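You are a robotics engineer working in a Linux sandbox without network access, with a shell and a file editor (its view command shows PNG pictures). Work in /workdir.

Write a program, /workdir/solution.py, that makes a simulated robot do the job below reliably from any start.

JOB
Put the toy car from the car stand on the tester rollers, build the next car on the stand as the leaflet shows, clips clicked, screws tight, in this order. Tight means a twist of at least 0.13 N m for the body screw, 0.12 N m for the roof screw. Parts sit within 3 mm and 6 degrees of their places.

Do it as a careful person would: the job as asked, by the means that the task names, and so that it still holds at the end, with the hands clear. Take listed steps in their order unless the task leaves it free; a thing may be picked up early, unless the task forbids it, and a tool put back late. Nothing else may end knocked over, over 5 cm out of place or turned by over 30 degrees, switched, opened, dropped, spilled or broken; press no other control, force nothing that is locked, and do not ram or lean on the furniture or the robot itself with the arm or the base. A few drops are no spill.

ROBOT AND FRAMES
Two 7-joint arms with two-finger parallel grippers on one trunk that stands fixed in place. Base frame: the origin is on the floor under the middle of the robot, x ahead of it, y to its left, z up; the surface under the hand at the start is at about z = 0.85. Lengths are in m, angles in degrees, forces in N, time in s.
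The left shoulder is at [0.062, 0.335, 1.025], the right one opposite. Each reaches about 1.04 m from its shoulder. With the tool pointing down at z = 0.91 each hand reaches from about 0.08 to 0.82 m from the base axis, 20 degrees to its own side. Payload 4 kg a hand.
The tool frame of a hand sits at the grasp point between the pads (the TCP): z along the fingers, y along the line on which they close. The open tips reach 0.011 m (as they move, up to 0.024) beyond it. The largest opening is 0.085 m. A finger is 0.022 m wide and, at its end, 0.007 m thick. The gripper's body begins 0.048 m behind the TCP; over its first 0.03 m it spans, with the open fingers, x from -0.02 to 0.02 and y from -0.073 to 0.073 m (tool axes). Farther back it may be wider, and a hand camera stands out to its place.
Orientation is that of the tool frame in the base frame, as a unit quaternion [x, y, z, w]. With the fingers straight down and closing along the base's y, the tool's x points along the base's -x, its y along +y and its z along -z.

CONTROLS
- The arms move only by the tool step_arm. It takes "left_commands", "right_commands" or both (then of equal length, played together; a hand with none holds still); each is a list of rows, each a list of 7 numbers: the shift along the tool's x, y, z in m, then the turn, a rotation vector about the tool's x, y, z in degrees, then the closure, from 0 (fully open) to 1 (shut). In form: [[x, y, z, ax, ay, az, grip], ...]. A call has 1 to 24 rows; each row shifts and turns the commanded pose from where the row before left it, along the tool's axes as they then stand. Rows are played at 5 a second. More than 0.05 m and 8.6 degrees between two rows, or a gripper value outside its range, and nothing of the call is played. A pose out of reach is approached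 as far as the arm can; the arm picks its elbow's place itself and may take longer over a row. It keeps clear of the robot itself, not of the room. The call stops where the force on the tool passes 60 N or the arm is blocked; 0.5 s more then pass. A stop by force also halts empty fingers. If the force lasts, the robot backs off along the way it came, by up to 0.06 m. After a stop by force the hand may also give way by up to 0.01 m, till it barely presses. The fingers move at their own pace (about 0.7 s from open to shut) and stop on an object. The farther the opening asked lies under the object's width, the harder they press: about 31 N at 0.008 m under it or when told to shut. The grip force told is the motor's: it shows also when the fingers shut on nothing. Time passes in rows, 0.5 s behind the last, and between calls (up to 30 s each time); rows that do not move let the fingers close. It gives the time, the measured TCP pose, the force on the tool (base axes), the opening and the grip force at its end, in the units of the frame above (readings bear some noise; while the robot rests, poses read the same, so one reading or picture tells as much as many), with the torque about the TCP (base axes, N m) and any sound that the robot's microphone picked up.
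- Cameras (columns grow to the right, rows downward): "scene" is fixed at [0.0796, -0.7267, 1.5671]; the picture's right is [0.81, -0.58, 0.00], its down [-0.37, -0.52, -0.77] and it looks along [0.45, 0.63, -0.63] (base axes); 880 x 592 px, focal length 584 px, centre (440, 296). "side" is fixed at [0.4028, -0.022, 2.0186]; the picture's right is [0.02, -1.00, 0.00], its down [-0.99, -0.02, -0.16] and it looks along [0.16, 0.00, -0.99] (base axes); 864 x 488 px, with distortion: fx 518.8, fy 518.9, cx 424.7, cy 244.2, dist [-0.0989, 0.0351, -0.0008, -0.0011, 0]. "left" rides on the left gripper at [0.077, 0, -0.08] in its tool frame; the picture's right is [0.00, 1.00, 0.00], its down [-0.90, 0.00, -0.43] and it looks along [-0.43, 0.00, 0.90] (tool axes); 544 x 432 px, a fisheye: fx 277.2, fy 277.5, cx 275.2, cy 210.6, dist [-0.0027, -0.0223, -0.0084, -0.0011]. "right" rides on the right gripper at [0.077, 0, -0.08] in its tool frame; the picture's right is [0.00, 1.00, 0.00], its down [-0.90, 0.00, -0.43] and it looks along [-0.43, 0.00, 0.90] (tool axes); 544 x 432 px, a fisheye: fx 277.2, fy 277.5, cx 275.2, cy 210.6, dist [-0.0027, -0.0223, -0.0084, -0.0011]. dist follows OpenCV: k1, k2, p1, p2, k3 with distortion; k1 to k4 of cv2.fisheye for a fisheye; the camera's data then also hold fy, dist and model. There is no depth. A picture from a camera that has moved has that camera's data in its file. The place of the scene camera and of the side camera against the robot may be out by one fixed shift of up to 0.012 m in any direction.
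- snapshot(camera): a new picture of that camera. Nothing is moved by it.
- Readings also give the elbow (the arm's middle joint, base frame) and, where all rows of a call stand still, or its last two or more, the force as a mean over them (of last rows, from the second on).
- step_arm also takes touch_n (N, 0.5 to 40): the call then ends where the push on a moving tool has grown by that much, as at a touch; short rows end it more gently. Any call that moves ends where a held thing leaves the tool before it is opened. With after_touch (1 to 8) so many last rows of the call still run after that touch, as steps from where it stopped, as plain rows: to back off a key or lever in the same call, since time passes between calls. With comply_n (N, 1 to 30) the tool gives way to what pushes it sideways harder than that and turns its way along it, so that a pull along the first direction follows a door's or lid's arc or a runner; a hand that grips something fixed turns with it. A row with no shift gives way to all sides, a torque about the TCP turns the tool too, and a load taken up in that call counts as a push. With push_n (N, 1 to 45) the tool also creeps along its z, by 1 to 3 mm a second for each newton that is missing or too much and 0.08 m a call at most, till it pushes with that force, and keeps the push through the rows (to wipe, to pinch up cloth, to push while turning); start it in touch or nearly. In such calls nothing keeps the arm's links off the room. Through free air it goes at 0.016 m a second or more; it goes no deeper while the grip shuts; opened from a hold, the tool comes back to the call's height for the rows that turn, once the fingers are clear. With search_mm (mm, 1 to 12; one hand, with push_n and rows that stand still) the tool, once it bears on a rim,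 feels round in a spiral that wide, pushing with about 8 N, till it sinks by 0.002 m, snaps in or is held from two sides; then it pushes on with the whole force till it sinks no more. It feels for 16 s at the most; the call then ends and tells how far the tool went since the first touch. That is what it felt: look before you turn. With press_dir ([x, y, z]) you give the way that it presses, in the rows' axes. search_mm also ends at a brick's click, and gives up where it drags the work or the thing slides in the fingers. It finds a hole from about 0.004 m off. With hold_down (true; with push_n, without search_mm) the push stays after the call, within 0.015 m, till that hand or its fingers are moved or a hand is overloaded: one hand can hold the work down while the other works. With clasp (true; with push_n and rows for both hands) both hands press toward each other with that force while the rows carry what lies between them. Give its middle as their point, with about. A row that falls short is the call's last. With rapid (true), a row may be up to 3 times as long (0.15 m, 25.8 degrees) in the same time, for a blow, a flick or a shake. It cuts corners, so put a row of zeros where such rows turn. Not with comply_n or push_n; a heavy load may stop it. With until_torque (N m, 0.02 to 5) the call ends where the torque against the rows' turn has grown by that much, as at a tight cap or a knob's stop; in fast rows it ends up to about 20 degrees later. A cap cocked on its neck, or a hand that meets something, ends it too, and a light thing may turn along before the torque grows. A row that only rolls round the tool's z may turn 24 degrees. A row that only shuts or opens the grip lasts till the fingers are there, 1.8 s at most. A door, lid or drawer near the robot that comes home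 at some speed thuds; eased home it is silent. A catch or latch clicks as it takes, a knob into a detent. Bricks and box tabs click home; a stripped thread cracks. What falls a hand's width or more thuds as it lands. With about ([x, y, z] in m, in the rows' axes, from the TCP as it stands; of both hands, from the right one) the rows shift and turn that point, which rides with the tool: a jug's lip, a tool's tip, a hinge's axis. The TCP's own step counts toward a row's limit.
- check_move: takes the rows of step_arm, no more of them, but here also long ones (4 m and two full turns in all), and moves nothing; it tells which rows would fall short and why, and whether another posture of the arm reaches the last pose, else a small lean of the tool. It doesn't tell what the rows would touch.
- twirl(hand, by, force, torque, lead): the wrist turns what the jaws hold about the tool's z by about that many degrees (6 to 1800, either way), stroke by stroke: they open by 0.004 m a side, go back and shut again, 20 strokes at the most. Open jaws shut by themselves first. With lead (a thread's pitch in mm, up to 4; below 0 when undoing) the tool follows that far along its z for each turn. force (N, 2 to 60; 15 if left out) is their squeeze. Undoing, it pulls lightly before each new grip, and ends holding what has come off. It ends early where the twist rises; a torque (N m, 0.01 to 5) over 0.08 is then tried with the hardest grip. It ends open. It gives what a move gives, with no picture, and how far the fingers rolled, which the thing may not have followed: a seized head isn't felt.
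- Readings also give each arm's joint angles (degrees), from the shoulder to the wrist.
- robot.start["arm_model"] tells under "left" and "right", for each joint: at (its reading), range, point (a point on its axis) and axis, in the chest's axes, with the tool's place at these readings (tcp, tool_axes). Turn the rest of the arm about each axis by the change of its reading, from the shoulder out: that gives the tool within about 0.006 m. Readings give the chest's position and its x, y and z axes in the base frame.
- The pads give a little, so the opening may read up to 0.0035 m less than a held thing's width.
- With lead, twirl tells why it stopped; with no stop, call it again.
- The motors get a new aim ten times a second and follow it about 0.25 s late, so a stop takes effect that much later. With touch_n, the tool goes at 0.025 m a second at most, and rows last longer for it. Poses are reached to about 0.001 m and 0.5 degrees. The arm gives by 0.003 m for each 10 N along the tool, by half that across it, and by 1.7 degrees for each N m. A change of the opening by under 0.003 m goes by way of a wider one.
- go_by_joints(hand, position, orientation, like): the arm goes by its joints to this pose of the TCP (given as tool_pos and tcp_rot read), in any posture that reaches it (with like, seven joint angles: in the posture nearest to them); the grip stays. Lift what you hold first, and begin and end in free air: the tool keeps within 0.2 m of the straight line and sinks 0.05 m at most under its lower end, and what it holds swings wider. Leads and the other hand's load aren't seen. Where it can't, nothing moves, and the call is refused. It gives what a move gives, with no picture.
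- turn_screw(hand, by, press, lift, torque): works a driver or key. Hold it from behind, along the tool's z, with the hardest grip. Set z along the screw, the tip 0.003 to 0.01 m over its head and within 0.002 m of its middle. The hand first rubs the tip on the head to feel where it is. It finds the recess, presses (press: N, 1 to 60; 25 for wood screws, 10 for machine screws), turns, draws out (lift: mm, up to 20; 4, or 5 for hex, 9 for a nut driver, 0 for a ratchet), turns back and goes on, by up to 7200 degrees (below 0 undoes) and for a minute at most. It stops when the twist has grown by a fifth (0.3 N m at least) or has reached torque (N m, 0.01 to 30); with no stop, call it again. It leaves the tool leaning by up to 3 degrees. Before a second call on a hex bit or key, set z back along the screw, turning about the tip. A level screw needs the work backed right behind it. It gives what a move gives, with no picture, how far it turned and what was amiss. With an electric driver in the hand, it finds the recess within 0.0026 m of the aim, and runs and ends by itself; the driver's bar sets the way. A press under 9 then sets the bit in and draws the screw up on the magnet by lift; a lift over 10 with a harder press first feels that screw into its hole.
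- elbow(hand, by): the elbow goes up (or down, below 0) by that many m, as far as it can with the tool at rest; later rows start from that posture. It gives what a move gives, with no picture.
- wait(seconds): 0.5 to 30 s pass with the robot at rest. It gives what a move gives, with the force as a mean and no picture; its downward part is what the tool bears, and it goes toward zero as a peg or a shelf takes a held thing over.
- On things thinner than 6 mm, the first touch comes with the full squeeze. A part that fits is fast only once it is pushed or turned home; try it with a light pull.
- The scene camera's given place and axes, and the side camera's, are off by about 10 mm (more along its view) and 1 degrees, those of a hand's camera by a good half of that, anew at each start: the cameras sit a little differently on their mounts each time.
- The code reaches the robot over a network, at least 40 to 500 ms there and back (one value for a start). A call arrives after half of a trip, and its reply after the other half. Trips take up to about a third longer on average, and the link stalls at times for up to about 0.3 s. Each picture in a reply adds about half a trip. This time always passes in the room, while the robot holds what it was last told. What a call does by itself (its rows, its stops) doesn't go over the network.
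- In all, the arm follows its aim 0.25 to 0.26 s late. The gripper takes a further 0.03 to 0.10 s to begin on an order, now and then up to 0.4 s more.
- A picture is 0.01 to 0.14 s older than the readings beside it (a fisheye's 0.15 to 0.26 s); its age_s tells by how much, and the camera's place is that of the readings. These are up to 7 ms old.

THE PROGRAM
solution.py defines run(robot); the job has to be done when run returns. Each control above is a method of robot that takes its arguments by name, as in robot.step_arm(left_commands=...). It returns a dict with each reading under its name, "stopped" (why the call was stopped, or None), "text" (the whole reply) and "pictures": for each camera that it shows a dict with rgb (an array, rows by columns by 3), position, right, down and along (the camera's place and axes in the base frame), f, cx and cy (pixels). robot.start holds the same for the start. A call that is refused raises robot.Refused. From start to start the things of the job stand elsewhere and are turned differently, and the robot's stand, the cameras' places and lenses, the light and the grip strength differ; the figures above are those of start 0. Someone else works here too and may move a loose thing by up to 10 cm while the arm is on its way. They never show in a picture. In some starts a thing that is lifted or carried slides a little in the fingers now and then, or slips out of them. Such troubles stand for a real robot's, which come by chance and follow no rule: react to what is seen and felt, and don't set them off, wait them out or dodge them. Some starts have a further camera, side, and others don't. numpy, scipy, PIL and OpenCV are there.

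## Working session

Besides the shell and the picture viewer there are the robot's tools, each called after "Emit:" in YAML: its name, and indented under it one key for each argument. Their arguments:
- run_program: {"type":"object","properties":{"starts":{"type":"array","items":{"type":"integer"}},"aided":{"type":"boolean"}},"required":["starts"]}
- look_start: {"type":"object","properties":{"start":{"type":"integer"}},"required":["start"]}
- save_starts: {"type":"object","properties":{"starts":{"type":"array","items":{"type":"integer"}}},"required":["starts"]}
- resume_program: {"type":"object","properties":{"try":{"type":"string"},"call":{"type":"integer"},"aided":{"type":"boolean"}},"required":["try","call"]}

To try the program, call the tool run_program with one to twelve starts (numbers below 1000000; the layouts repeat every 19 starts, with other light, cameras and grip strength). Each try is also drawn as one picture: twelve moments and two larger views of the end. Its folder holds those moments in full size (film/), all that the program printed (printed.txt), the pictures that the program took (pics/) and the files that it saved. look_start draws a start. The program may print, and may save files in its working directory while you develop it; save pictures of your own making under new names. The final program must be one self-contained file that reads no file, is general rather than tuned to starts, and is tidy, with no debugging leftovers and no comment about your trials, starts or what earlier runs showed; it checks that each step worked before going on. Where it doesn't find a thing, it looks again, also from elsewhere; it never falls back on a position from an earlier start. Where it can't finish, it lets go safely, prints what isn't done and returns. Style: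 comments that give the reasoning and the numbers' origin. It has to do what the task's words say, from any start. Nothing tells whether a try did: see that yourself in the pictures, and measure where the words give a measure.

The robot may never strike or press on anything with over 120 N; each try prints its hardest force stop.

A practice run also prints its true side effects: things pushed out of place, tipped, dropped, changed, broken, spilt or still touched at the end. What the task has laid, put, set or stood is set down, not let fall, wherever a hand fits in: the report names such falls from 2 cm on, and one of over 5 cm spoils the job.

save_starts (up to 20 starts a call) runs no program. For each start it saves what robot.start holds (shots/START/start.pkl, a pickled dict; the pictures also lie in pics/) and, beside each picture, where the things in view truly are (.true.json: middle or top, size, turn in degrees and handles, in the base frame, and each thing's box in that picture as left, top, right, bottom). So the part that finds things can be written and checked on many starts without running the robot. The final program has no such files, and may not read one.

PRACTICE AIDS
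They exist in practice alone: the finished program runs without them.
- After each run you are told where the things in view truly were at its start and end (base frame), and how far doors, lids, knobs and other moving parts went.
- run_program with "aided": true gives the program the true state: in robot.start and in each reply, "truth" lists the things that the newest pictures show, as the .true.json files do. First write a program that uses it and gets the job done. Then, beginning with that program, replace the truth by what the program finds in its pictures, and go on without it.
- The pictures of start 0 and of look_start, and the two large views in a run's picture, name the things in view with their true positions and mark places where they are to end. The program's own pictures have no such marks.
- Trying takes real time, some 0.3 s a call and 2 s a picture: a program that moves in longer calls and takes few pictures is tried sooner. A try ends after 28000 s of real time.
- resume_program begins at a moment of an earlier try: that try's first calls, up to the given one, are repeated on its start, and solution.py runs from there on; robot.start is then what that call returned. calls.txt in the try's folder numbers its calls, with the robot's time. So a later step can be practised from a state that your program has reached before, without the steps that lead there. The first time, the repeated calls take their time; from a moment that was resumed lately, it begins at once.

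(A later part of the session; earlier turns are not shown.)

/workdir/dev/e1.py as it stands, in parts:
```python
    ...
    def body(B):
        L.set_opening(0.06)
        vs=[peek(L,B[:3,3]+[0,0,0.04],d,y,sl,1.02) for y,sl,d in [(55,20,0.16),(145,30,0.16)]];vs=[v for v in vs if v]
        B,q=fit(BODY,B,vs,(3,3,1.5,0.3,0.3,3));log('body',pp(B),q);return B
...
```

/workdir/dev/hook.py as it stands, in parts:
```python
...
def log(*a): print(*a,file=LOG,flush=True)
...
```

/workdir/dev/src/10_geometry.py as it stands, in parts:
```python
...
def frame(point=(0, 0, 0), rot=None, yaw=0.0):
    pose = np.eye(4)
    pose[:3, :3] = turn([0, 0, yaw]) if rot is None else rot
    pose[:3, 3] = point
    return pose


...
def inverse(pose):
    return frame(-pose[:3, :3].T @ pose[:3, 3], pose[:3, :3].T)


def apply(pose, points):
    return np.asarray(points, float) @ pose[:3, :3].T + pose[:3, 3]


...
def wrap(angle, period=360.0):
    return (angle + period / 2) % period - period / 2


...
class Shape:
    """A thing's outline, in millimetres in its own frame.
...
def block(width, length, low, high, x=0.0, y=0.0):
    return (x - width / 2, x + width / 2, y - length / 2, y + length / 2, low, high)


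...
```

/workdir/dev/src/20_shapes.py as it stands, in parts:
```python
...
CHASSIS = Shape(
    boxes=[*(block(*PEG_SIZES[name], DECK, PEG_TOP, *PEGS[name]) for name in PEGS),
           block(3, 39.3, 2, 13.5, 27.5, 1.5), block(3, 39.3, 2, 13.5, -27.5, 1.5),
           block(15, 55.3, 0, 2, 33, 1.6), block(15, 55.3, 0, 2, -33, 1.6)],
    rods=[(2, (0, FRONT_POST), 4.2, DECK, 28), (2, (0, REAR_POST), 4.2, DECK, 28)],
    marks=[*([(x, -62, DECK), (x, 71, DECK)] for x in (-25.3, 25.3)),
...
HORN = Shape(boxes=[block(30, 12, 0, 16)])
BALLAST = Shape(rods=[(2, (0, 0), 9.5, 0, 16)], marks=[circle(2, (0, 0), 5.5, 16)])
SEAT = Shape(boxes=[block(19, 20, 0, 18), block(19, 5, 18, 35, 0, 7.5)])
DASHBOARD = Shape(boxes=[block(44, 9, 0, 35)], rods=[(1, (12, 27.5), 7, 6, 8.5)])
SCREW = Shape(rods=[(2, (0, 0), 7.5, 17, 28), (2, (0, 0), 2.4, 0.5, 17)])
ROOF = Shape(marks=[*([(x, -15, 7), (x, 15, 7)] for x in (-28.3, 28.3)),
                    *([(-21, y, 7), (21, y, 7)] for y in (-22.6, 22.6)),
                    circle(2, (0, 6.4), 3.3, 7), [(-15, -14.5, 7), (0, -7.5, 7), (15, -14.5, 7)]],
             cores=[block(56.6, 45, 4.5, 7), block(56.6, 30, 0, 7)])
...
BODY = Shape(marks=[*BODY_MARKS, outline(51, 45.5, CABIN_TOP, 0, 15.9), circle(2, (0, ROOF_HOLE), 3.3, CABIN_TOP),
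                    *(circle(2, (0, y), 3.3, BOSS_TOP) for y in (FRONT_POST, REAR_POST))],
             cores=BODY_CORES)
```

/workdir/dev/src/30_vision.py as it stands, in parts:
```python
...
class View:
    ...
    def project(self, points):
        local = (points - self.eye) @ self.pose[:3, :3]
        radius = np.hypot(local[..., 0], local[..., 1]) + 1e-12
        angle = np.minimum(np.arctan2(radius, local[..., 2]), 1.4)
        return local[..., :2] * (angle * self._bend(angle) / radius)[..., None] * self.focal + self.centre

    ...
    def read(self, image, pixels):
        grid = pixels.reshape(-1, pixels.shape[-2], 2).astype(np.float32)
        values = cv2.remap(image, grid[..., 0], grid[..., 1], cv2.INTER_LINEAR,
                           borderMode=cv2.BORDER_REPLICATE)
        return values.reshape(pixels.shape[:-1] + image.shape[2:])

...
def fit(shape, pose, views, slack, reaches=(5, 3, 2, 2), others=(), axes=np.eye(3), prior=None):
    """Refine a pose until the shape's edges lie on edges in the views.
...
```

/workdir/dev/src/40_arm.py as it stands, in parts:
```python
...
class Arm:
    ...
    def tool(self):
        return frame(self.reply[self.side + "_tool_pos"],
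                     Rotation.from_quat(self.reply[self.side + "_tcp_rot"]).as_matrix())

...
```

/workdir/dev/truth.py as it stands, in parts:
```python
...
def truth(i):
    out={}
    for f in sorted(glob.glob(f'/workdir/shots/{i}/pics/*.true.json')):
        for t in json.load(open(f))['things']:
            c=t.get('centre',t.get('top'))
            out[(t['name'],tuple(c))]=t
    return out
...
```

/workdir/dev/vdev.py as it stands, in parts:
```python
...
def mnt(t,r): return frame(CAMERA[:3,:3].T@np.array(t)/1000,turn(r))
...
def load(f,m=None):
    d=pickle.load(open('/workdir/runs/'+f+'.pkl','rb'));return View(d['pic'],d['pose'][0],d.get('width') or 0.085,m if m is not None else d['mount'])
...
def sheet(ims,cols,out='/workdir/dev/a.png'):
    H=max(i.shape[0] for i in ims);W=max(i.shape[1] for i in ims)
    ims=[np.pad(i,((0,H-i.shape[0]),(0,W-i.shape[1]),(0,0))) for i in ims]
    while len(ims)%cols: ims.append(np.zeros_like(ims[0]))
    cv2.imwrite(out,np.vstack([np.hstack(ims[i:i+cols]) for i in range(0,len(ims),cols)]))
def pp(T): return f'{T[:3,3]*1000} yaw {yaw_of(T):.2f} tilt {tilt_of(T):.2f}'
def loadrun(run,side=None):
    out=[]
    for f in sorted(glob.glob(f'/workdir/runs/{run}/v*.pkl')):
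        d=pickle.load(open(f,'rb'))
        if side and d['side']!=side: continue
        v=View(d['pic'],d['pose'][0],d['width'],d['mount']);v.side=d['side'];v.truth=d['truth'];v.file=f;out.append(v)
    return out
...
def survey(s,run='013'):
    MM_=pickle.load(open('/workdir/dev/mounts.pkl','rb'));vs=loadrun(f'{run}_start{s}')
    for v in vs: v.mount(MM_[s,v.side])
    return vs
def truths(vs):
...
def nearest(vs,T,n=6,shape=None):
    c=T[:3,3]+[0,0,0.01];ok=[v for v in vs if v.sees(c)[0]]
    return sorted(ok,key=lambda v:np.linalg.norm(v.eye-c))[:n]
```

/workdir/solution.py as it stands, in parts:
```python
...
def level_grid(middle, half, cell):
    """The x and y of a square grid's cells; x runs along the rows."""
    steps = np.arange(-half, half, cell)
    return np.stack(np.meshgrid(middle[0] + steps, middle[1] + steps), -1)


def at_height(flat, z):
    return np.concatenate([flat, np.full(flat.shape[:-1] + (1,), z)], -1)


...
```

```bash
cd /workdir
sed -n '1,200p' runs/016_start10/log.txt | grep -v snap$ | sed -E 's/ \[[-0-9. ]+\] F/ F/; s/Tz //' | cut -c1-330 | grep -E -v "^#[0-9]+ [lr]   \[[^]]*\] y[-0-9.]+ F \[[^]]*\] [-0-9.]+ w [0-9.]+ [0-9.]+ $" | head -90
```

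```text
== seat
FIT seat [ 324.4 -179.5  849.5] y-26.2 t0.0 0.59 calls to 265
#270 l  {'touch_n': 5} [ 327.4 -172.7  895. ] y153.9 F [0.0, 0.7, -0.2] -0.01 w 16.2 0.0 
chassis [636.3 292.4 888.2] y-34.0 t0.0 0.55 inhand shift [-1.1  0.  -0. ] 0.58
#280 l  {'touch_n': 8} [640.9 322.1 945.9] y146.0 F [0.1, -1.2, 1.3] -0.01 w 4.8 35.2 TOUCH
  ERR [1.  0.6 6.5]
  ERR [ 0.6  1.3 -1.2]
#285 l  {'touch_n': 15} [641.6 322.9 938.1] y145.9 F [-4.9, 0.9, 18.0] -0.05 w 4.8 35.6 
  ERR [ 1.   1.7 -1.3]
  TRUE bucket seat [0.659, 0.301, 0.91] -35.0 0 [0.893, 0.928]
  TRUE bucket seat [0.637, 0.316, 0.91] -34.0 0 [0.893, 0.928]
  TRUE chassis [0.637, 0.293, 0.902] -35.0 0 [0.887, 0.916]
== dash
#294 l  {'touch_n': 5} [ 333.8 -285.7  890. ] y163.9 F [-0.3, 0.9, 0.4] 0.0 w 54.1 0.0 
chassis [636.5 293.  888.2] y-34.3 t0.0 0.58 inhand shift [-0.6 -0.   0. ] 0.7
  ERR [ 0.2 -0.1 -0.9]
#303 l  {'touch_n': 15} [630.7 283.  932.9] y56.1 F [1.5, -0.1, 1.0] 0.0 w 43.8 37.6 TOUCH
  ERR [ 0.3 -0.1 -0.8]
  TRUE dashboard [0.632, 0.284, 0.91] -34.0 0 [0.893, 0.928]
  TRUE chassis [0.638, 0.293, 0.902] -35.0 0 [0.887, 0.916]
chassis [637.3 292.5 888. ] y-34.5 t0.0 0.5799014394575578
== body
#325 r  {'touch_n': 5} [ 491.8 -209.6  915.9] y-90.2 F [0.5, 0.4, 0.0] 0.02 w 66.4 0.0 
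inhand [0.6 3.1 0.1] y-0.1 t3.5 0.7050882061901783
#334 r  {'touch_n': 4} [640.6 297.5 952.5] y-124.6 F [0.0, -0.1, 0.6] 0.04 w 51.7 37.3 TOUCH
  ERR [-0.9  0.1  0.2] y-0.2 t0.2
#335 r  {'touch_n': 10} [640.7 297.5 952.4] y-124.6 F [-1.2, -1.5, 7.3] -0.01 w 51.7 37.7 
  ERR [-0.9  0.3  0.1] y-0.1 t0.3
#336 r  {'touch_n': 20} [641.5 298.5 952.1] y-124.6 F [-3.7, -3.5, 13.4] 0.04 w 51.7 37.6 
  ERR [-0.7  2.3 -0.2] y-0.2 t1.0
#337 r  {'touch_n': 30} [641.6 298.4 951.9] y-124.8 F [-6.5, -6.9, 20.7] -0.05 w 51.7 37.1 
  ERR [-0.6  2.9 -0.5] y-0.3 t1.5
  TRUE {'name': 'body shell', 'centre': [0.639, 0.294, 0.916], 'yaw': -35.0, 'tilt': 0, 'foot_top_z': [0.89, 0.942]}
  TRUE {'name': 'chassis', 'centre': [0.638, 0.294, 0.902], 'yaw': -35.0, 'tilt': 0, 'foot_top_z': [0.887, 0.916]}
  TRUE {'name': 'body shell', 'centre': [0.639, 0.293, 0.916], 'yaw': -35.0, 'tilt': 0, 'foot_top_z': [0.89, 0.942]}
  TRUE {'name': 'chassis', 'centre': [0.638, 0.293, 0.902], 'yaw': -35.0, 'tilt': 0, 'foot_top_z': [0.887, 0.916]}
body [638.1 292.4 891.3] y-35.0 t0.1 0.5547455571619136
== rear screw
FIT screw [493.5 277.8 848.8] y0.2 t0.0 0.51 calls to 355
#360 l  {'touch_n': 5} [493.5 278.4 891.4] y55.1 F [-0.6, 0.3, 0.3] -0.03 w 27.4 0.1 
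#370 l  {'touch_n': 4} [675.6 347.3 952.4] y55.2 F [0.4, -0.9, 0.0] -0.02 w 0.1 30.6 
  ERR [-0.6  0.1 -2.1]
  TRUE {'name': 'body screw', 'centre': [0.556, 0.361, 0.857], 'yaw': -53.0, 'tilt': 90, 'foot_top_z': [0.848, 0.866]}
  TRUE {'name': 'body screw', 'centre': [0.523, 0.054, 0.868], 'yaw': 85.0, 'tilt': 0, 'foot_top_z': [0.854, 0.881]}
  TRUE {'name': 'roof screw', 'centre': [0.328, 0.119, 0.864], 'yaw': 10.0, 'tilt': 0, 'foot_top_z': [0.85, 0.877]}
#372 l twirl {'by': 1500, 'force': 15, 'torque': 0.16, 'lead': 2} [675.6 347.3 952.7] y55.2 F [-1.2, 0.2, 0.2] -0.02 w 0.1 29.7 fingers rolled: 0.0 strokes: 0 stopped: the jaws are shut, and hold nothing
   j [-4.0, 46.9, -5.6, 52.7, 4.0, 80.6, 124.4]
  TRUE {'name': 'body screw', 'centre': [0.556, 0.361, 0.857], 'yaw': -53.0, 'tilt': 90, 'foot_top_z': [0.848, 0.866]}
  TRUE {'name': 'body screw', 'centre': [0.523, 0.054, 0.868], 'yaw': 85.0, 'tilt': 0, 'foot_top_z': [0.854, 0.881]}
  TRUE {'name': 'roof screw', 'centre': [0.328, 0.119, 0.864], 'yaw': 10.0, 'tilt': 0, 'foot_top_z': [0.85, 0.877]}
  TRUE {'name': 'body shell', 'centre': [0.639, 0.293, 0.916], 'yaw': -35.0, 'tilt': 0, 'foot_top_z': [0.89, 0.942]}
body [638.3 292.7 891.2] y-34.9 t0.3 0.5342856544636946
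== front screw
FIT screw [523.   53.9 853.7] y-0.5 t0.0 0.8 calls to 387
#390 l  {'touch_n': 5} [522.9  54.2 897.5] y55.0 F [-0.5, 0.4, -0.2] 0.01 w 27.4 0.0 
#400 l  {'touch_n': 4} [622.3 268.6 959.6] y55.2 F [0.0, 0.6, 1.3] 0.03 w 14.8 37.7 TOUCH
  ERR [ 0.3 -0.4  3.7]
  TRUE {'name': 'body screw', 'centre': [0.556, 0.361, 0.857], 'yaw': -53.0, 'tilt': 90, 'foot_top_z': [0.848, 0.866]}
  TRUE {'name': 'body screw', 'centre': [0.622, 0.269, 0.93], 'yaw': 86.0, 'tilt': 0, 'foot_top_z': [0.916, 0.943]}
  TRUE {'name': 'roof screw', 'centre': [0.328, 0.119, 0.864], 'yaw': 10.0, 'tilt': 0, 'foot_top_z': [0.85, 0.877]}
#404 l twirl {'by': 56, 'force': 15, 'torque': 0.16, 'lead': 2} [621.8 268.9 959.5] y27.1 F [-0.6, -0.5, -0.1] -0.02 w 22.5 0.0 fingers rolled: 56.0 strokes: 1
   j [-5.0, 41.0, -22.2, 65.8, 14.3, 76.3, 137.3]
  TRUE {'name': 'body screw', 'centre': [0.556, 0.361, 0.857], 'yaw': -53.0, 'tilt': 90, 'foot_top_z': [0.848, 0.866]}
  TRUE {'name': 'body screw', 'centre': [0.622, 0.268, 0.929], 'yaw': 30.0, 'tilt': 0, 'foot_top_z': [0.916, 0.943]}
#407 l twirl {'by': 56, 'force': 15, 'torque': 0.16, 'lead': 2} [621.2 268.5 958.8] y27.4 F [0.3, 0.0, 0.9] 0.0 w 22.5 0.1 fingers rolled: 56.0 strokes: 1
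   j [-6.5, 41.7, -26.3, 65.8, 17.8, 76.8, 134.6]
#409 l twirl {'by': 56, 'force': 15, 'torque': 0.16, 'lead': 2} [621.9 269.2 959.2] y27.1 F [-0.3, -0.7, 0.1] 0.01 w 22.5 0.1 fingers rolled: 56.0 strokes: 1
   j [-8.1, 42.3, -28.8, 65.4, 18.8, 77.4, 134.3]
```

```bash
cd /workdir; f(){ sed -n "/^#$1 /,/^#$2 /p" runs/016_start10/log.txt | grep -v -E "snap$|^   j" | sed -E "s/Tz //; s/\{'by'[^}]*\}//; s/'name': //;s/'centre': //;s/'foot_top_z': //" | cut -c1-${3:-260}; }; f 280 284; f 301 302; f 326 329;f 332 333; echo; f 360 369; echo; f 391 393; echo; f 409 465 330| grep -E "twirl|TRUE.*(0.62|shell)"
```

```text
#280 l  {'touch_n': 8} [640.9 322.1 945.9] y146.0 [ 0.1 -0.5] F [0.1, -1.2, 1.3] -0.01 w 4.8 35.2 TOUCH
  ERR [1.  0.6 6.5]
#281 l   [640.5 321.9 949. ] y146.2 [ 0.3 -0.3] F [-0.2, 0.7, 0.3] 0.01 w 4.8 34.8 
#282 l   [641.1 322.5 950.6] y146.0 [ 0.4 -0.2] F [0.1, 0.8, -0.1] -0.03 w 4.8 35.3 
#283 l   [640.7 323.2 952.1] y146.0 [ 0.3 -0.1] F [-0.5, 0.2, -0.3] -0.01 w 4.8 35.6 
#301 l   [630.5 283.4 946.4] y56.1 [ 0.2 -0.3] F [-0.2, -0.1, -0.4] -0.01 w 43.8 37.5 
#326 r   [ 491.8 -209.7  916.2] y-90.2 [45.2  0. ] F [0.3, -0.2, 0.5] -0.01 w 51.7 37.7 
#328 r   [ 492.4 -209.1  975.8] y-90.0 [45.1  0.2] F [0.2, -0.2, 0.3] -0.01 w 51.7 37.5 
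#329 r   [ 641.3  298.1 1008. ] y-124.1 [ 37.4 -25.1] F [0.0, -0.3, -0.6] 0.0 w 51.7 37.1 
#332 r   [641.1 296.6 981.8] y-124.5 [ 37.3 -25.6] F [-0.6, 0.3, -0.8] 0.0 w 51.7 37.8 
#333 r   [641.5 297.7 983. ] y-124.6 [ 37.3 -25.6] F [-0.5, -0.2, -0.7] 0.01 w 51.7 37.8 

#360 l  {'touch_n': 5} [493.5 278.4 891.4] y55.1 [-0.1 -0.1] F [-0.6, 0.3, 0.3] -0.03 w 27.4 0.1 
#361 l   [493.5 278.4 891.5] y55.1 [-0.1 -0.1] F [-0.5, -0.1, -0.3] 0.0 w 0.1 30.4 
#363 l   [494.6 278.2 932.7] y55.1 [-0.1 -0.1] F [0.3, 0.1, -0.2] 0.03 w 0.1 30.4 
#364 l   [675.6 345.6 984.7] y55.1 [-0.1 -0.1] F [0.1, -0.2, 0.2] 0.02 w 0.1 31.1 
#365 l   [675.5 346.3 974.4] y55.1 [-0.1 -0.1] F [-0.2, 0.6, 0.5] -0.02 w 0.1 30.5 
#367 l   [676.3 346.  974.5] y55.2 [-0.1  0.1] F [-0.5, 0.3, -0.6] 0.01 w 0.1 30.1 
#368 l   [676.  347.6 974.6] y55.2 [-0.1  0.1] F [-0.2, -0.2, 0.4] 0.0 w 0.1 30.8 
#369 l   [675.5 347.3 974.5] y55.2 [-0.1 -0.1] F [0.2, 0.5, -0.6] 0.0 w 0.1 29.9 

#391 l   [522.9  54.  897.8] y55.0 [-0.1  0.1] F [-0.2, -0.1, 0.1] 0.02 w 14.8 37.5 
#393 l   [523.1  53.6 938.3] y55.0 [-0.1  0.1] F [-0.6, -0.6, 0.8] -0.03 w 14.8 38.0 

#409 l twirl  [621.9 269.2 959.2] y27.1 [-0.5  0.7] F [-0.3, -0.7, 0.1] 0.01 w 22.5 0.1 fingers rolled: 56.0 strokes: 1
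#411 l twirl  [621.9 268.9 957.4] y26.9 [0.2 0.7] F [-0.6, 0.6, 0.4] -0.01 w 22.5 0.1 fingers rolled: 56.0 strokes: 1
#413 l twirl  [621.5 268.6 957.9] y27.4 [0.  0.5] F [0.1, 0.7, 0.0] 0.02 w 22.5 0.0 fingers rolled: 56.0 strokes: 1
#415 l twirl  [621.9 269.2 958.1] y27.2 [-0.1  0.6] F [-0.1, -0.6, 0.0] 0.0 w 22.5 0.0 fingers rolled: 56.0 strokes: 1
#417 l twirl  [621.7 269.2 957.1] y27.0 [-0.2  0.5] F [0.1, -1.2, 0.0] -0.03 w 22.5 0.1 fingers rolled: 56.0 strokes: 1
  TRUE {'body screw', [0.622, 0.269, 0.929], 'yaw': 55.0, 'tilt': 0, [0.915, 0.942]}
#420 l twirl  [622.  269.3 957.4] y27.3 [0.1 0.5] F [-0.4, -0.1, -0.9] -0.02 w 22.5 0.0 fingers rolled: 56.0 strokes: 1
#422 l twirl  [622.3 269.3 957.2] y27.1 [-0.6  0.4] F [0.4, 1.3, 0.0] -0.02 w 22.5 0.2 fingers rolled: 56.0 strokes: 1
#424 l twirl  [622.  268.6 957.1] y27.2 [0.2 0.6] F [-0.1, -1.1, 0.5] 0.01 w 22.5 0.0 fingers rolled: 56.0 strokes: 1
#426 l twirl  [621.5 269.2 957.1] y27.4 [0.2 0.5] F [-0.1, 0.2, 0.1] -0.04 w 22.5 0.0 fingers rolled: 56.0 strokes: 1
#428 l twirl  [621.8 269.5 956.9] y27.0 [-0.4  0.5] F [0.7, 0.4, 0.8] 0.0 w 22.5 0.0 fingers rolled: 56.0 strokes: 1
#430 l twirl  [622.  269.2 957.2] y27.3 [-0.2  0.7] F [0.0, 0.0, -0.7] 0.01 w 22.5 0.0 fingers rolled: 56.0 strokes: 1
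  TRUE {'body screw', [0.622, 0.269, 0.928], 'yaw': 79.0, 'tilt': 0, [0.914, 0.942]}
#433 l twirl  [621.8 268.1 956.1] y27.3 [0.  0.5] F [-0.1, -0.6, -0.3] -0.01 w 22.5 0.0 fingers rolled: 56.0 strokes: 1
#435 l twirl  [621.7 269.8 956.7] y27.2 [-0.2  0.7] F [-0.6, -0.5, -0.4] 0.05 w 22.5 0.0 fingers rolled: 56.0 strokes: 1
#437 l twirl  [621.3 268.6 956.2] y26.9 [0.1 0.5] F [-0.7, -0.1, -0.3] 0.05 w 22.5 0.2 fingers rolled: 56.0 strokes: 1
#439 l twirl  [622.6 269.6 956.1] y27.2 [-0.2  0.7] F [0.7, -0.2, 0.1] -0.01 w 22.5 0.1 fingers rolled: 56.0 strokes: 1
#441 l twirl  [621.8 269.2 956.4] y27.3 [-0.1  0.6] F [1.2, 0.1, 0.2] 0.0 w 22.5 0.0 fingers rolled: 56.0 strokes: 1
#443 l twirl  [622.4 269.  956. ] y27.4 [-0.1  0.4] F [1.1, 0.3, -0.3] -0.02 w 22.5 0.1 fingers rolled: 56.0 strokes: 1
  TRUE {'body screw', [0.622, 0.269, 0.927], 'yaw': 103.0, 'tilt': 0, [0.913, 0.941]}
#446 l twirl  [621.  268.9 955.7] y26.9 [0.2 0.5] F [-0.4, 0.7, -0.1] -0.03 w 22.5 0.0 fingers rolled: 56.0 strokes: 1
#448 l twirl  [622.  268.9 955.3] y27.4 [-0.3  0.6] F [0.4, 0.7, 0.7] -0.03 w 22.5 0.1 fingers rolled: 56.0 strokes: 1
#450 l twirl  [622.8 268.9 955. ] y27.0 [-0.1  0.6] F [-0.5, -0.2, 0.1] -0.01 w 22.5 0.2 fingers rolled: 56.0 strokes: 1
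#452 l twirl  [620.9 269.  955.1] y27.2 [-0.1  0.4] F [0.1, 0.9, -0.8] -0.02 w 22.5 0.1 fingers rolled: 56.0 strokes: 1
#454 l twirl  [621.6 268.8 954.8] y27.2 [0.1 0.6] F [0.1, 1.1, 0.1] 0.01 w 22.5 0.0 fingers rolled: 56.0 strokes: 1
#456 l twirl  [621.6 268.9 954.2] y27.3 [-0.3  0.6] F [0.2, 1.2, -0.1] -0.01 w 22.0 0.1 fingers rolled: 56.0 strokes: 1
  TRUE {'body screw', [0.622, 0.269, 0.926], 'yaw': 126.0, 'tilt': 0, [0.913, 0.94]}
#459 l twirl  [622.4 268.9 954.6] y27.4 [-0.   0.6] F [0.6, -0.5, 0.0] -0.03 w 22.4 0.3 fingers rolled: 56.0 strokes: 1
  TRUE {'body screw', [0.622, 0.269, 0.926], 'yaw': 71.0, 'tilt': 0, [0.912, 0.94]}
  TRUE {'body shell', [0.639, 0.293, 0.916], 'yaw': -37.0, 'tilt': 0, [0.89, 0.942]}
```

```bash
cd /workdir; sed -n "/^== roof$/,\$p" runs/016_start10/log.txt | grep -v -E "[0-9] snap$" | sed -E "s/Tz //; s/'name': //;s/'centre': //;s/'foot_top_z': //" | cut -c1-420
```

```text
== roof
#470 r   [ 397.1 -278.4  934.9] y-89.9 [45.3  0.4] F [0.4, 0.0, 0.6] -0.04 w 70.3 0.0 
#471 r   [ 397.2 -278.1  935.4] y-89.8 [45.2  0.3] F [0.4, -1.0, 0.0] 0.0 w 70.3 0.0 
[ 399.  -272.9  866. ] y-0.0 t0.0 0.8570936689388357
#473 r   [ 398.1 -278.6  900. ] y-89.8 [45.2  0.5] F [-0.4, 0.1, 0.0] -0.02 w 70.3 0.1 
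#474 r   [ 399.1 -278.7  899.9] y-90.4 [45.2 -0.1] F [-0.4, -0.1, 0.2] -0.02 w 70.3 0.1 
#475 r  {'touch_n': 5} [ 399.  -279.   884.8] y-90.4 [45.2  0. ] F [0.1, -0.4, -1.1] 0.02 w 70.3 0.1 
#476 r   [ 399.1 -279.   884.9] y-90.4 [45.2  0. ] F [-0.2, -0.1, 1.2] 0.0 w 56.5 37.4 
#478 r   [ 399.5 -279.4  945.1] y-90.4 [45.2 -0.1] F [-0.2, -1.0, -0.2] 0.0 w 56.5 37.1 
#479 r   [649.1 300.1 988.6] y-127.1 [ 36.7 -26.5] F [-0.6, -0.2, 0.2] 0.02 w 56.5 37.3 
#480 r   [648.2 301.  971.4] y-127.1 [ 36.6 -26.6] F [-0.6, 0.1, 0.5] -0.02 w 56.5 37.5 
#481 r   [646.9 301.8 968.9] y-126.9 [ 36.4 -26.5] F [-0.3, -0.5, 0.2] 0.0 w 56.5 37.7 
#483 r  {'touch_n': 4} [646.  301.5 956.8] y-127.3 [ 36.7 -26.4] F [-0.4, -0.4, 0.2] -0.02 w 56.5 37.4 heard: snap TOUCH
  ERR [-0.4 -0.3  0.2] y-0.1 t0.5
#484 r  {'touch_n': 10} [646.7 301.8 956.5] y-127.4 [ 37.  -26.3] F [-1.7, -1.4, 6.5] 0.0 w 56.5 37.7 
  ERR [-0.1  0.4 -0. ] y-0.0 t0.9
#485 r  {'touch_n': 20} [646.6 301.8 956.4] y-127.1 [ 37.3 -26.4] F [-2.5, -2.1, 11.1] 0.06 w 56.5 37.9 
  ERR [-0.2  0.4 -0.1] y0.2 t1.0
#487 r   [646.5 301.7 956.2] y-127.3 [ 37.3 -26.6] F [0.3, 1.1, -0.7] -0.03 w 66.5 0.1 
#488 r   [ 647.5  301.4 1004.5] y-127.5 [ 36.1 -26.6] F [0.2, -0.4, 0.3] -0.03 w 66.5 0.0 
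#489 r   [ 647.3  301.6 1004. ] y-127.5 [ 36.1 -26.6] F [0.4, 0.8, 0.1] 0.03 w 66.5 0.1 
  TRUE {'roof panel', [0.65, 0.307, 0.941], 'yaw': -37.0, 'tilt': 0, [0.938, 0.945]}
  TRUE {'body shell', [0.639, 0.293, 0.916], 'yaw': -37.0, 'tilt': 0, [0.89, 0.942]}
#491 r   [ 298.  -549.2 1149.3] y-120.3 [0.  0.2] F [0.4, 0.9, -0.1] -0.02 w 66.5 0.0 
#492 l   [646.2 302.9 995. ] y54.5 [-5.1  3.3] F [0.9, 0.0, 0.2] -0.02 w 60.5 0.0 
#493 l   [646.  303.1 995.4] y54.5 [-4.9  3.3] F [-0.1, 0.0, 0.1] 0.01 w 60.5 0.0 
#495 l   [643.7 286.3 996.3] y144.7 [ 8.  11.9] F [0.5, 0.9, 0.4] 0.0 w 60.5 0.0 
#496 l   [643.9 286.4 996.5] y144.7 [ 8.  11.8] F [-0.1, 0.2, -0.1] 0.02 w 60.5 0.0 
roof [649.8 306.9 938.5] y-36.9 t0.5 0.7941512952807875 [-0.2 18.4 47.3] y-0.3 t0.8
== roof screw
#498 l   [319.1 116.  930.7] y20.9 [  5.  -13.4] F [-0.2, 0.1, -0.2] -0.01 w 60.5 0.1 
#499 l   [319.1 115.8 930.9] y20.9 [  4.9 -13.3] F [-0.1, -0.1, 0.2] 0.01 w 60.5 0.1 
#501 l   [302.9 138.3 923.7] y140.6 [-13.3 -15.6] F [0.1, -0.2, 0.1] -0.02 w 60.5 0.1 
#502 l   [303.1 138.3 924.1] y140.6 [-13.2 -15.7] F [-0.3, -0.9, -0.4] 0.02 w 60.5 0.0 
FIT screw [328.  119.1 849.7] y0.4 t0.0 0.68 calls to 503
#504 l   [325.2 118.4 925. ] y52.9 [-0.1  0.1] F [-0.3, -0.4, -0.1] 0.01 w 28.3 0.0 
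#505 l   [326.  119.4 911.5] y52.7 [-0.3  0.1] F [0.0, 0.3, 0.1] 0.0 w 28.3 0.0 
#506 l   [328.4 119.3 908.9] y53.2 [-0.1 -0.1] F [0.7, 0.3, 0.1] 0.04 w 28.3 0.1 
#507 l  {'touch_n': 5} [328.2 118.5 892.8] y53.2 [-0.1  0.1] F [1.4, 0.1, -0.8] -0.02 w 28.3 0.0 
#508 l   [328.2 118.5 893. ] y53.2 [-0.1  0.1] F [-1.0, 0.1, 0.4] 0.01 w 14.3 37.6 
#510 l   [328.7 118.4 934.1] y53.2 [-0.1 -0.1] F [-0.4, 0.1, 0.0] -0.02 w 14.3 38.5 
#511 l   [ 654.9  311.3 1000.7] y53.1 [-0.  -0.3] F [0.6, -0.9, -0.5] -0.02 w 14.3 37.5 
#512 l   [653.7 310.6 991.1] y53.1 [-0.1 -0.3] F [0.4, -0.2, 0.1] 0.04 w 14.3 38.2 
#514 l   [653.5 311.5 992. ] y53.1 [ 0.3 -0.6] F [-0.4, 0.4, 0.7] -0.02 w 14.3 37.9 
#515 l  {'touch_n': 4} [653.5 311.3 975.8] y53.2 [ 0.2 -0.4] F [-0.5, 0.3, -0.4] 0.0 w 14.3 38.1 TOUCH
  ERR [-0.1  0.1  4. ]
  TRUE {'body screw', [0.556, 0.361, 0.857], 'yaw': -53.0, 'tilt': 90, [0.848, 0.866]}
  TRUE {'body screw', [0.622, 0.269, 0.926], 'yaw': 71.0, 'tilt': 0, [0.912, 0.94]}
  TRUE {'roof screw', [0.654, 0.312, 0.947], 'yaw': 9.0, 'tilt': 0, [0.933, 0.96]}
#517 l twirl {'by': 1500, 'force': 15, 'torque': 0.16, 'lead': 2} [652.  313.2 974.3] y3.0 [-0.7 -0.7] F [0.0, 0.7, -0.1] 0.0 w 22.6 0.1 fingers rolled: 950.0 strokes: 6
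   j [-13.5, 45.8, -34.8, 57.8, 23.9, 81.8, 161.5]
  TRUE {'body screw', [0.556, 0.361, 0.857], 'yaw': -53.0, 'tilt': 90, [0.848, 0.866]}
  TRUE {'body screw', [0.62, 0.27, 0.926], 'yaw': 69.0, 'tilt': 0, [0.912, 0.94]}
  TRUE {'roof screw', [0.653, 0.313, 0.944], 'yaw': 140.0, 'tilt': 0, [0.931, 0.958]}
  TRUE {'body shell', [0.638, 0.294, 0.916], 'yaw': -38.0, 'tilt': 0, [0.89, 0.942]}
#519 l   [ 652.1  312.5 1023.9] y3.0 [-0.7 -0.7] F [-0.7, 0.0, 0.0] -0.03 w 22.6 0.0 
#521 l   [646.4 304.1 993.6] y55.2 [-4.2  3.4] F [0.5, 0.7, 0.8] -0.02 w 22.6 0.1 
#522 l   [646.4 303.5 994.4] y55.2 [-4.3  3.2] F [-0.5, -0.1, -0.5] 0.02 w 22.6 0.0 
noreach [0.6 0.3 0.9] 145 0.7698232077497535 155.8842313614588
  TRUE {'chassis', [0.638, 0.294, 0.902], 'yaw': -37.0, 'tilt': 0, [0.887, 0.916]}
  TRUE {'body shell', [0.638, 0.294, 0.916], 'yaw': -38.0, 'tilt': 0, [0.89, 0.942]}
  TRUE {'roof panel', [0.649, 0.308, 0.941], 'yaw': -38.0, 'tilt': 0, [0.938, 0.945]}
  TRUE {'roof screw', [0.653, 0.313, 0.944], 'yaw': 140.0, 'tilt': 0, [0.931, 0.958]}
  TRUE {'body screw', [0.556, 0.361, 0.857], 'yaw': -53.0, 'tilt': 90, [0.848, 0.866]}
  TRUE {'body screw', [0.62, 0.27, 0.926], 'yaw': 69.0, 'tilt': 0, [0.912, 0.94]}
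```

```bash
cd /workdir; grep -n -E "twirl" runs/016_start10/calls.txt | sed -n '1,3p;27,30p' | cut -c1-250; grep -E "^ *(51[4-9]) " runs/016_start10/calls.txt | cut -c1-200; grep -E "heard" runs/016_start10/log.txt | cut -c1-40,100-; sed -n '/^== rear screw/,/^#361/p' runs/016_start10/log.txt | cut -c1-120; cat > dev/t1.py <<'EOF'
exec(open('/workdir/dev/vdev.py').read())
vs={int(v.file[-8:-4]):v for v in loadrun('016_start10')}
print(list(vs))
for k,v in vs.items():
    if 340<k<365: print(k,[(x['centre'],x.get('tilt')) for x in (v.truth['things'] if isinstance(v.truth,dict) else v.truth) if x['name']=='body screw'])
EOF
python3 dev/t1.py
```

```text
372:372 717.6 s twirl
404:404 779.3 s twirl
407:407 788.7 s twirl
459:459 1005.1 s twirl
517:517 1185.6 s twirl
514 1111.1 s step_arm
515 1114.2 s step_arm
516 1114.5 s snapshot
517 1185.6 s twirl
518 1185.8 s snapshot
519 1188.1 s step_arm
#284 l  {'touch_n': 8} [641.4 322.8 938..9 heard: snap
#302 l  {'touch_n': 8} [630.6 283.  932. heard: snap
#483 r  {'touch_n': 4} [646.  301.5 956.5 37.4 heard: snap TOUCH
== rear screw
#350 l   [487.4 271.7 926.4] y52.0 [11.2 -9. ] F [-0.1, -0.4, 0.4] Tz 0.0 w 59.5 0.1 
#351 l   [487.3 271.6 926.3] y52.0 [11.2 -9. ] F [-0.1, -1.0, -0.8] Tz -0.01 w 59.5 0.0 
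#352 snap
#353 l   [463.  284.3 920.1] y172.2 [ -2.7 -20.3] F [0.2, -0.5, 0.0] Tz 0.0 w 59.5 0.1 
#354 l   [463.1 284.2 920.6] y172.1 [ -2.7 -20.3] F [-0.1, 0.4, 0.9] Tz 0.01 w 59.5 0.0 
#355 snap
FIT screw [493.5 277.8 848.8] y0.2 t0.0 0.51 calls to 355
#356 l   [493.2 278.8 920.8] y54.6 [-0.  -0.2] F [-0.2, -0.1, 0.1] Tz 0.03 w 27.4 0.0 
#357 l   [493.3 280.1 906.1] y54.6 [-0.  -0.2] F [0.2, -0.2, 0.1] Tz 0.0 w 27.4 0.0 
#358 l   [492.8 277.9 908.8] y54.7 [-0.1 -0.1] F [0.3, -0.3, 0.1] Tz 0.02 w 27.4 0.1 
#359 l   [493.5 278.3 907.7] y55.1 [-0.1 -0.1] F [0.6, -0.4, -0.6] Tz 0.01 w 27.4 0.0 
#360 l  {'touch_n': 5} [493.5 278.4 891.4] y55.1 [-0.1 -0.1] F [-0.6, 0.3, 0.3] Tz -0.03 w 27.4 0.1 
#361 l   [493.5 278.4 891.5] y55.1 [-0.1 -0.1] F [-0.5, -0.1, -0.3] Tz 0.0 w 0.1 30.4 
[262, 265, 272, 276, 286, 289, 296, 300, 304, 307, 310, 313, 317, 322, 327, 331, 338, 342, 346, 349, 352, 355, 362, 366, 371, 373, 375, 378, 381, 384, 387, 392, 396, 401, 405, 418, 431, 444, 457, 460, 462, 465, 468, 472, 477, 482, 486, 490, 494, 497, 500, 503, 509, 513, 516, 518, 520, 523]
342 [([0.493, 0.278, 0.864], 0), ([0.523, 0.054, 0.868], 0)]
346 [([0.493, 0.278, 0.864], 0), ([0.523, 0.054, 0.868], 0)]
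349 [([0.493, 0.278, 0.864], 0), ([0.523, 0.054, 0.868], 0)]
352 [([0.493, 0.278, 0.864], 0), ([0.523, 0.054, 0.868], 0)]
355 [([0.556, 0.361, 0.857], 90), ([0.523, 0.054, 0.868], 0)]
362 [([0.556, 0.361, 0.857], 90), ([0.523, 0.054, 0.868], 0)]
```

```bash
cd /workdir
cat > dev/t1.py <<'EOF'
exec(open('/workdir/dev/vdev.py').read())
vs={int(v.file[-8:-4]):v for v in loadrun('016_start10')}
B=frame([0.491,-0.2158,0.854],yaw=-0.1);hold=inverse(vs[327].tool)@B
for k in (327,331,338):
    v=vs[k];P,q=fit(BODY,v.tool@hold,[v],(3,0.3,3,0.3,5,0.3),axes=v.tool[:3,:3],reaches=(5,3,2,2));print(k,pp(inverse(v.tool@hold)@P),q)
def wb(v):
    t=v.tone.reshape(-1,3);m=t.max(1);s=(m-t.min(1))/(m+1e-6);ok=(m>0.25)&(m<0.95)&(s<0.25);g=np.median(t[ok]/t[ok].mean(1,keepdims=True),0);return g
SH={'horn unit':HORN,'bucket seat':SEAT,'dashboard':DASHBOARD,'body screw':SCREW,'roof screw':SCREW,'ballast weight':BALLAST,'motor axle':Shape(boxes=[block(36,22,0,20)]),'front axle':Shape(boxes=[block(30,14,0,18)]),'roof panel':ROOF,'body shell':BODY,'chassis':CHASSIS}
S={n:[] for n in SH}
for s in range(19,27):
    V=survey(s);tr=truths(V);print(s,[wb(v) for v in V[::9]+V[4::9]])
    for n,sh in SH.items():
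        for T in tr[n]:
            for v in nearest(V,T,5):
                m=np.zeros(v.rgb.shape[:2],np.uint8)
                for h in sh.hulls: cv2.fillConvexPoly(m,cv2.convexHull(v.project(apply(T,h)).round().astype(np.int32)),1)
                m=cv2.erode(m,np.ones((5,5)));hsv=cv2.cvtColor((v.tone/wb(v)).astype(np.float32),cv2.COLOR_RGB2HSV)[m>0]
                if len(hsv): S[n].append(hsv[np.random.randint(len(hsv),size=60)])
for n in S:
    a=np.vstack(S[n]);a[:,0]=wrap(a[:,0]-120)+120
    print(n,*[np.percentile(a[:,k],[3,15,50,85,97]) for k in range(3)])
EOF
python3 dev/t1.py
```

```text
327 [ 0.47  3.94 -0.71] yaw -0.05 tilt 4.37 0.7290231689590009
331 [0.47 3.47 0.01] yaw -0.19 tilt 3.94 0.714919994950854
338 [0.5  2.34 0.  ] yaw -0.23 tilt 2.58 0.7326950559145111
19 [array([0.91, 0.99, 1.09], dtype=float32), array([0.91, 0.99, 1.1 ], dtype=float32), array([0.9 , 0.99, 1.11], dtype=float32), array([0.91, 0.99, 1.1 ], dtype=float32)]
20 [array([0.92, 0.97, 1.11], dtype=float32), array([0.92, 0.97, 1.1 ], dtype=float32), array([0.91, 0.97, 1.12], dtype=float32), array([0.91, 0.97, 1.12], dtype=float32)]
21 [array([0.93, 0.98, 1.09], dtype=float32), array([0.92, 0.97, 1.11], dtype=float32), array([0.91, 0.98, 1.11], dtype=float32), array([0.91, 0.97, 1.12], dtype=float32)]
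22 [array([0.94, 0.97, 1.09], dtype=float32), array([0.96, 0.97, 1.06], dtype=float32), array([0.94, 0.97, 1.09], dtype=float32), array([0.94, 0.97, 1.1 ], dtype=float32)]
23 [array([0.95, 0.97, 1.08], dtype=float32), array([0.96, 0.97, 1.08], dtype=float32), array([0.96, 0.97, 1.08], dtype=float32), array([0.94, 0.97, 1.09], dtype=float32)]
24 [array([0.93, 0.96, 1.1 ], dtype=float32), array([0.95, 0.97, 1.08], dtype=float32), array([0.93, 0.96, 1.12], dtype=float32), array([0.93, 0.97, 1.1 ], dtype=float32)]
25 [array([0.97, 0.98, 1.06], dtype=float32), array([0.97, 0.99, 1.04], dtype=float32), array([0.95, 0.97, 1.08], dtype=float32), array([0.94, 0.98, 1.08], dtype=float32)]
26 [array([0.93, 0.97, 1.1 ], dtype=float32), array([0.9 , 0.98, 1.13], dtype=float32), array([0.93, 0.97, 1.11], dtype=float32), array([0.89, 0.97, 1.14], dtype=float32)]
horn unit [131.29 134.36 137.77 143.19 152.46] [0.35 0.4  0.49 0.56 0.63] [0.19 0.29 0.61 0.77 0.85]
bucket seat [32.79 38.14 40.08 42.   46.41] [0.14 0.22 0.27 0.31 0.33] [0.21 0.33 0.56 0.83 0.99]
dashboard [ -6.75  10.74  17.51  19.4  224.3 ] [0.08 0.29 0.49 0.57 0.61] [0.11 0.2  0.35 0.63 0.76]
body screw [42.68 44.5  46.46 48.95 55.11] [0.47 0.56 0.64 0.71 0.76] [0.37 0.58 0.89 1.06 1.09]
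roof screw [ 34.53  44.4   49.55  67.29 190.9 ] [0.02 0.05 0.1  0.16 0.59] [0.4  0.56 0.9  1.05 1.08]
ballast weight [ 36.46  46.36 202.41 225.89 250.56] [0.01 0.02 0.07 0.13 0.18] [0.19 0.29 0.52 0.86 1.06]
motor axle [15.27 19.16 21.73 23.39 24.25] [0.48 0.56 0.68 0.73 0.76] [0.29 0.46 0.89 1.01 1.08]
front axle [ 19.36  42.58  50.76  74.94 184.94] [0.02 0.04 0.09 0.15 0.18] [0.27 0.45 0.84 1.05 1.08]
roof panel [-1.59 -0.2   0.91  3.18 15.95] [0.34 0.45 0.61 0.69 0.71] [0.42 0.64 0.88 1.02 1.07]
body shell [197.42 202.74 206.36 211.7  220.07] [0.17 0.5  0.72 0.84 0.92] [0.25 0.45 0.84 0.89 0.91]
chassis [  3.56 202.38 218.42 232.02 259.33] [0.01 0.02 0.06 0.12 0.22] [0.1  0.16 0.25 0.33 0.51]
```

```bash
cd /workdir; cat > dev/t1.py <<'EOF'
exec(open('/workdir/dev/vdev.py').read())
vs=[load('006_start10/tester_'+k,None if 0 else mnt([-.65,.16,-5.93],[-.46,.26,-.05])) for k in 'abc']
d=pickle.load(open('/workdir/runs/006_start10/tester_a.pkl','rb'));print(d.keys(),[v.eye for v in vs])
os.system("grep -n tester_ /workdir/runs/006_start10/solution.py | cut -c1-220")
def ortho(v,c,z,half=0.16,cell=0.0006):
    g=at_height(level_grid(c,half,cell),z);im=v.read(v.rgb,v.project(g))[:,:,::-1].copy()
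    n=im.shape[0]
    for k in range(-15,16):
        p=int(round((half+k*0.01)/cell));L=n if k%5==0 else 8
        if k%5==0:
            im[p,::4]=(0,0,255);im[::4,p]=(0,0,255)
        else: im[p,:L]=(0,0,255);im[:L,p]=(0,0,255)
    return im
V=survey(20)
c=(0.835,-0.015);T=frame([*c,0.89])
nv=nearest(V,T,3);print([v.eye for v in nv])
sheet([ortho(v,c,0.899) for v in vs+nv],3)
EOF
python3 dev/t1.py
```

```text
108:    R.go([0.6,-0.015,1.1],down(180,45));R.go([0.8,-0.015,1.03]);R.snap('tester_a')
109:    R.go([0.85,-0.015,1.0]);R.snap('tester_b')
110:    R.go([0.72,-0.015,1.05]);R.snap('tester_c')
dict_keys(['pic', 'pose', 'truth', 'width']) [array([ 0.79, -0.01,  1.15]), array([ 0.84, -0.01,  1.12]), array([ 0.71, -0.01,  1.17])]
[]
```

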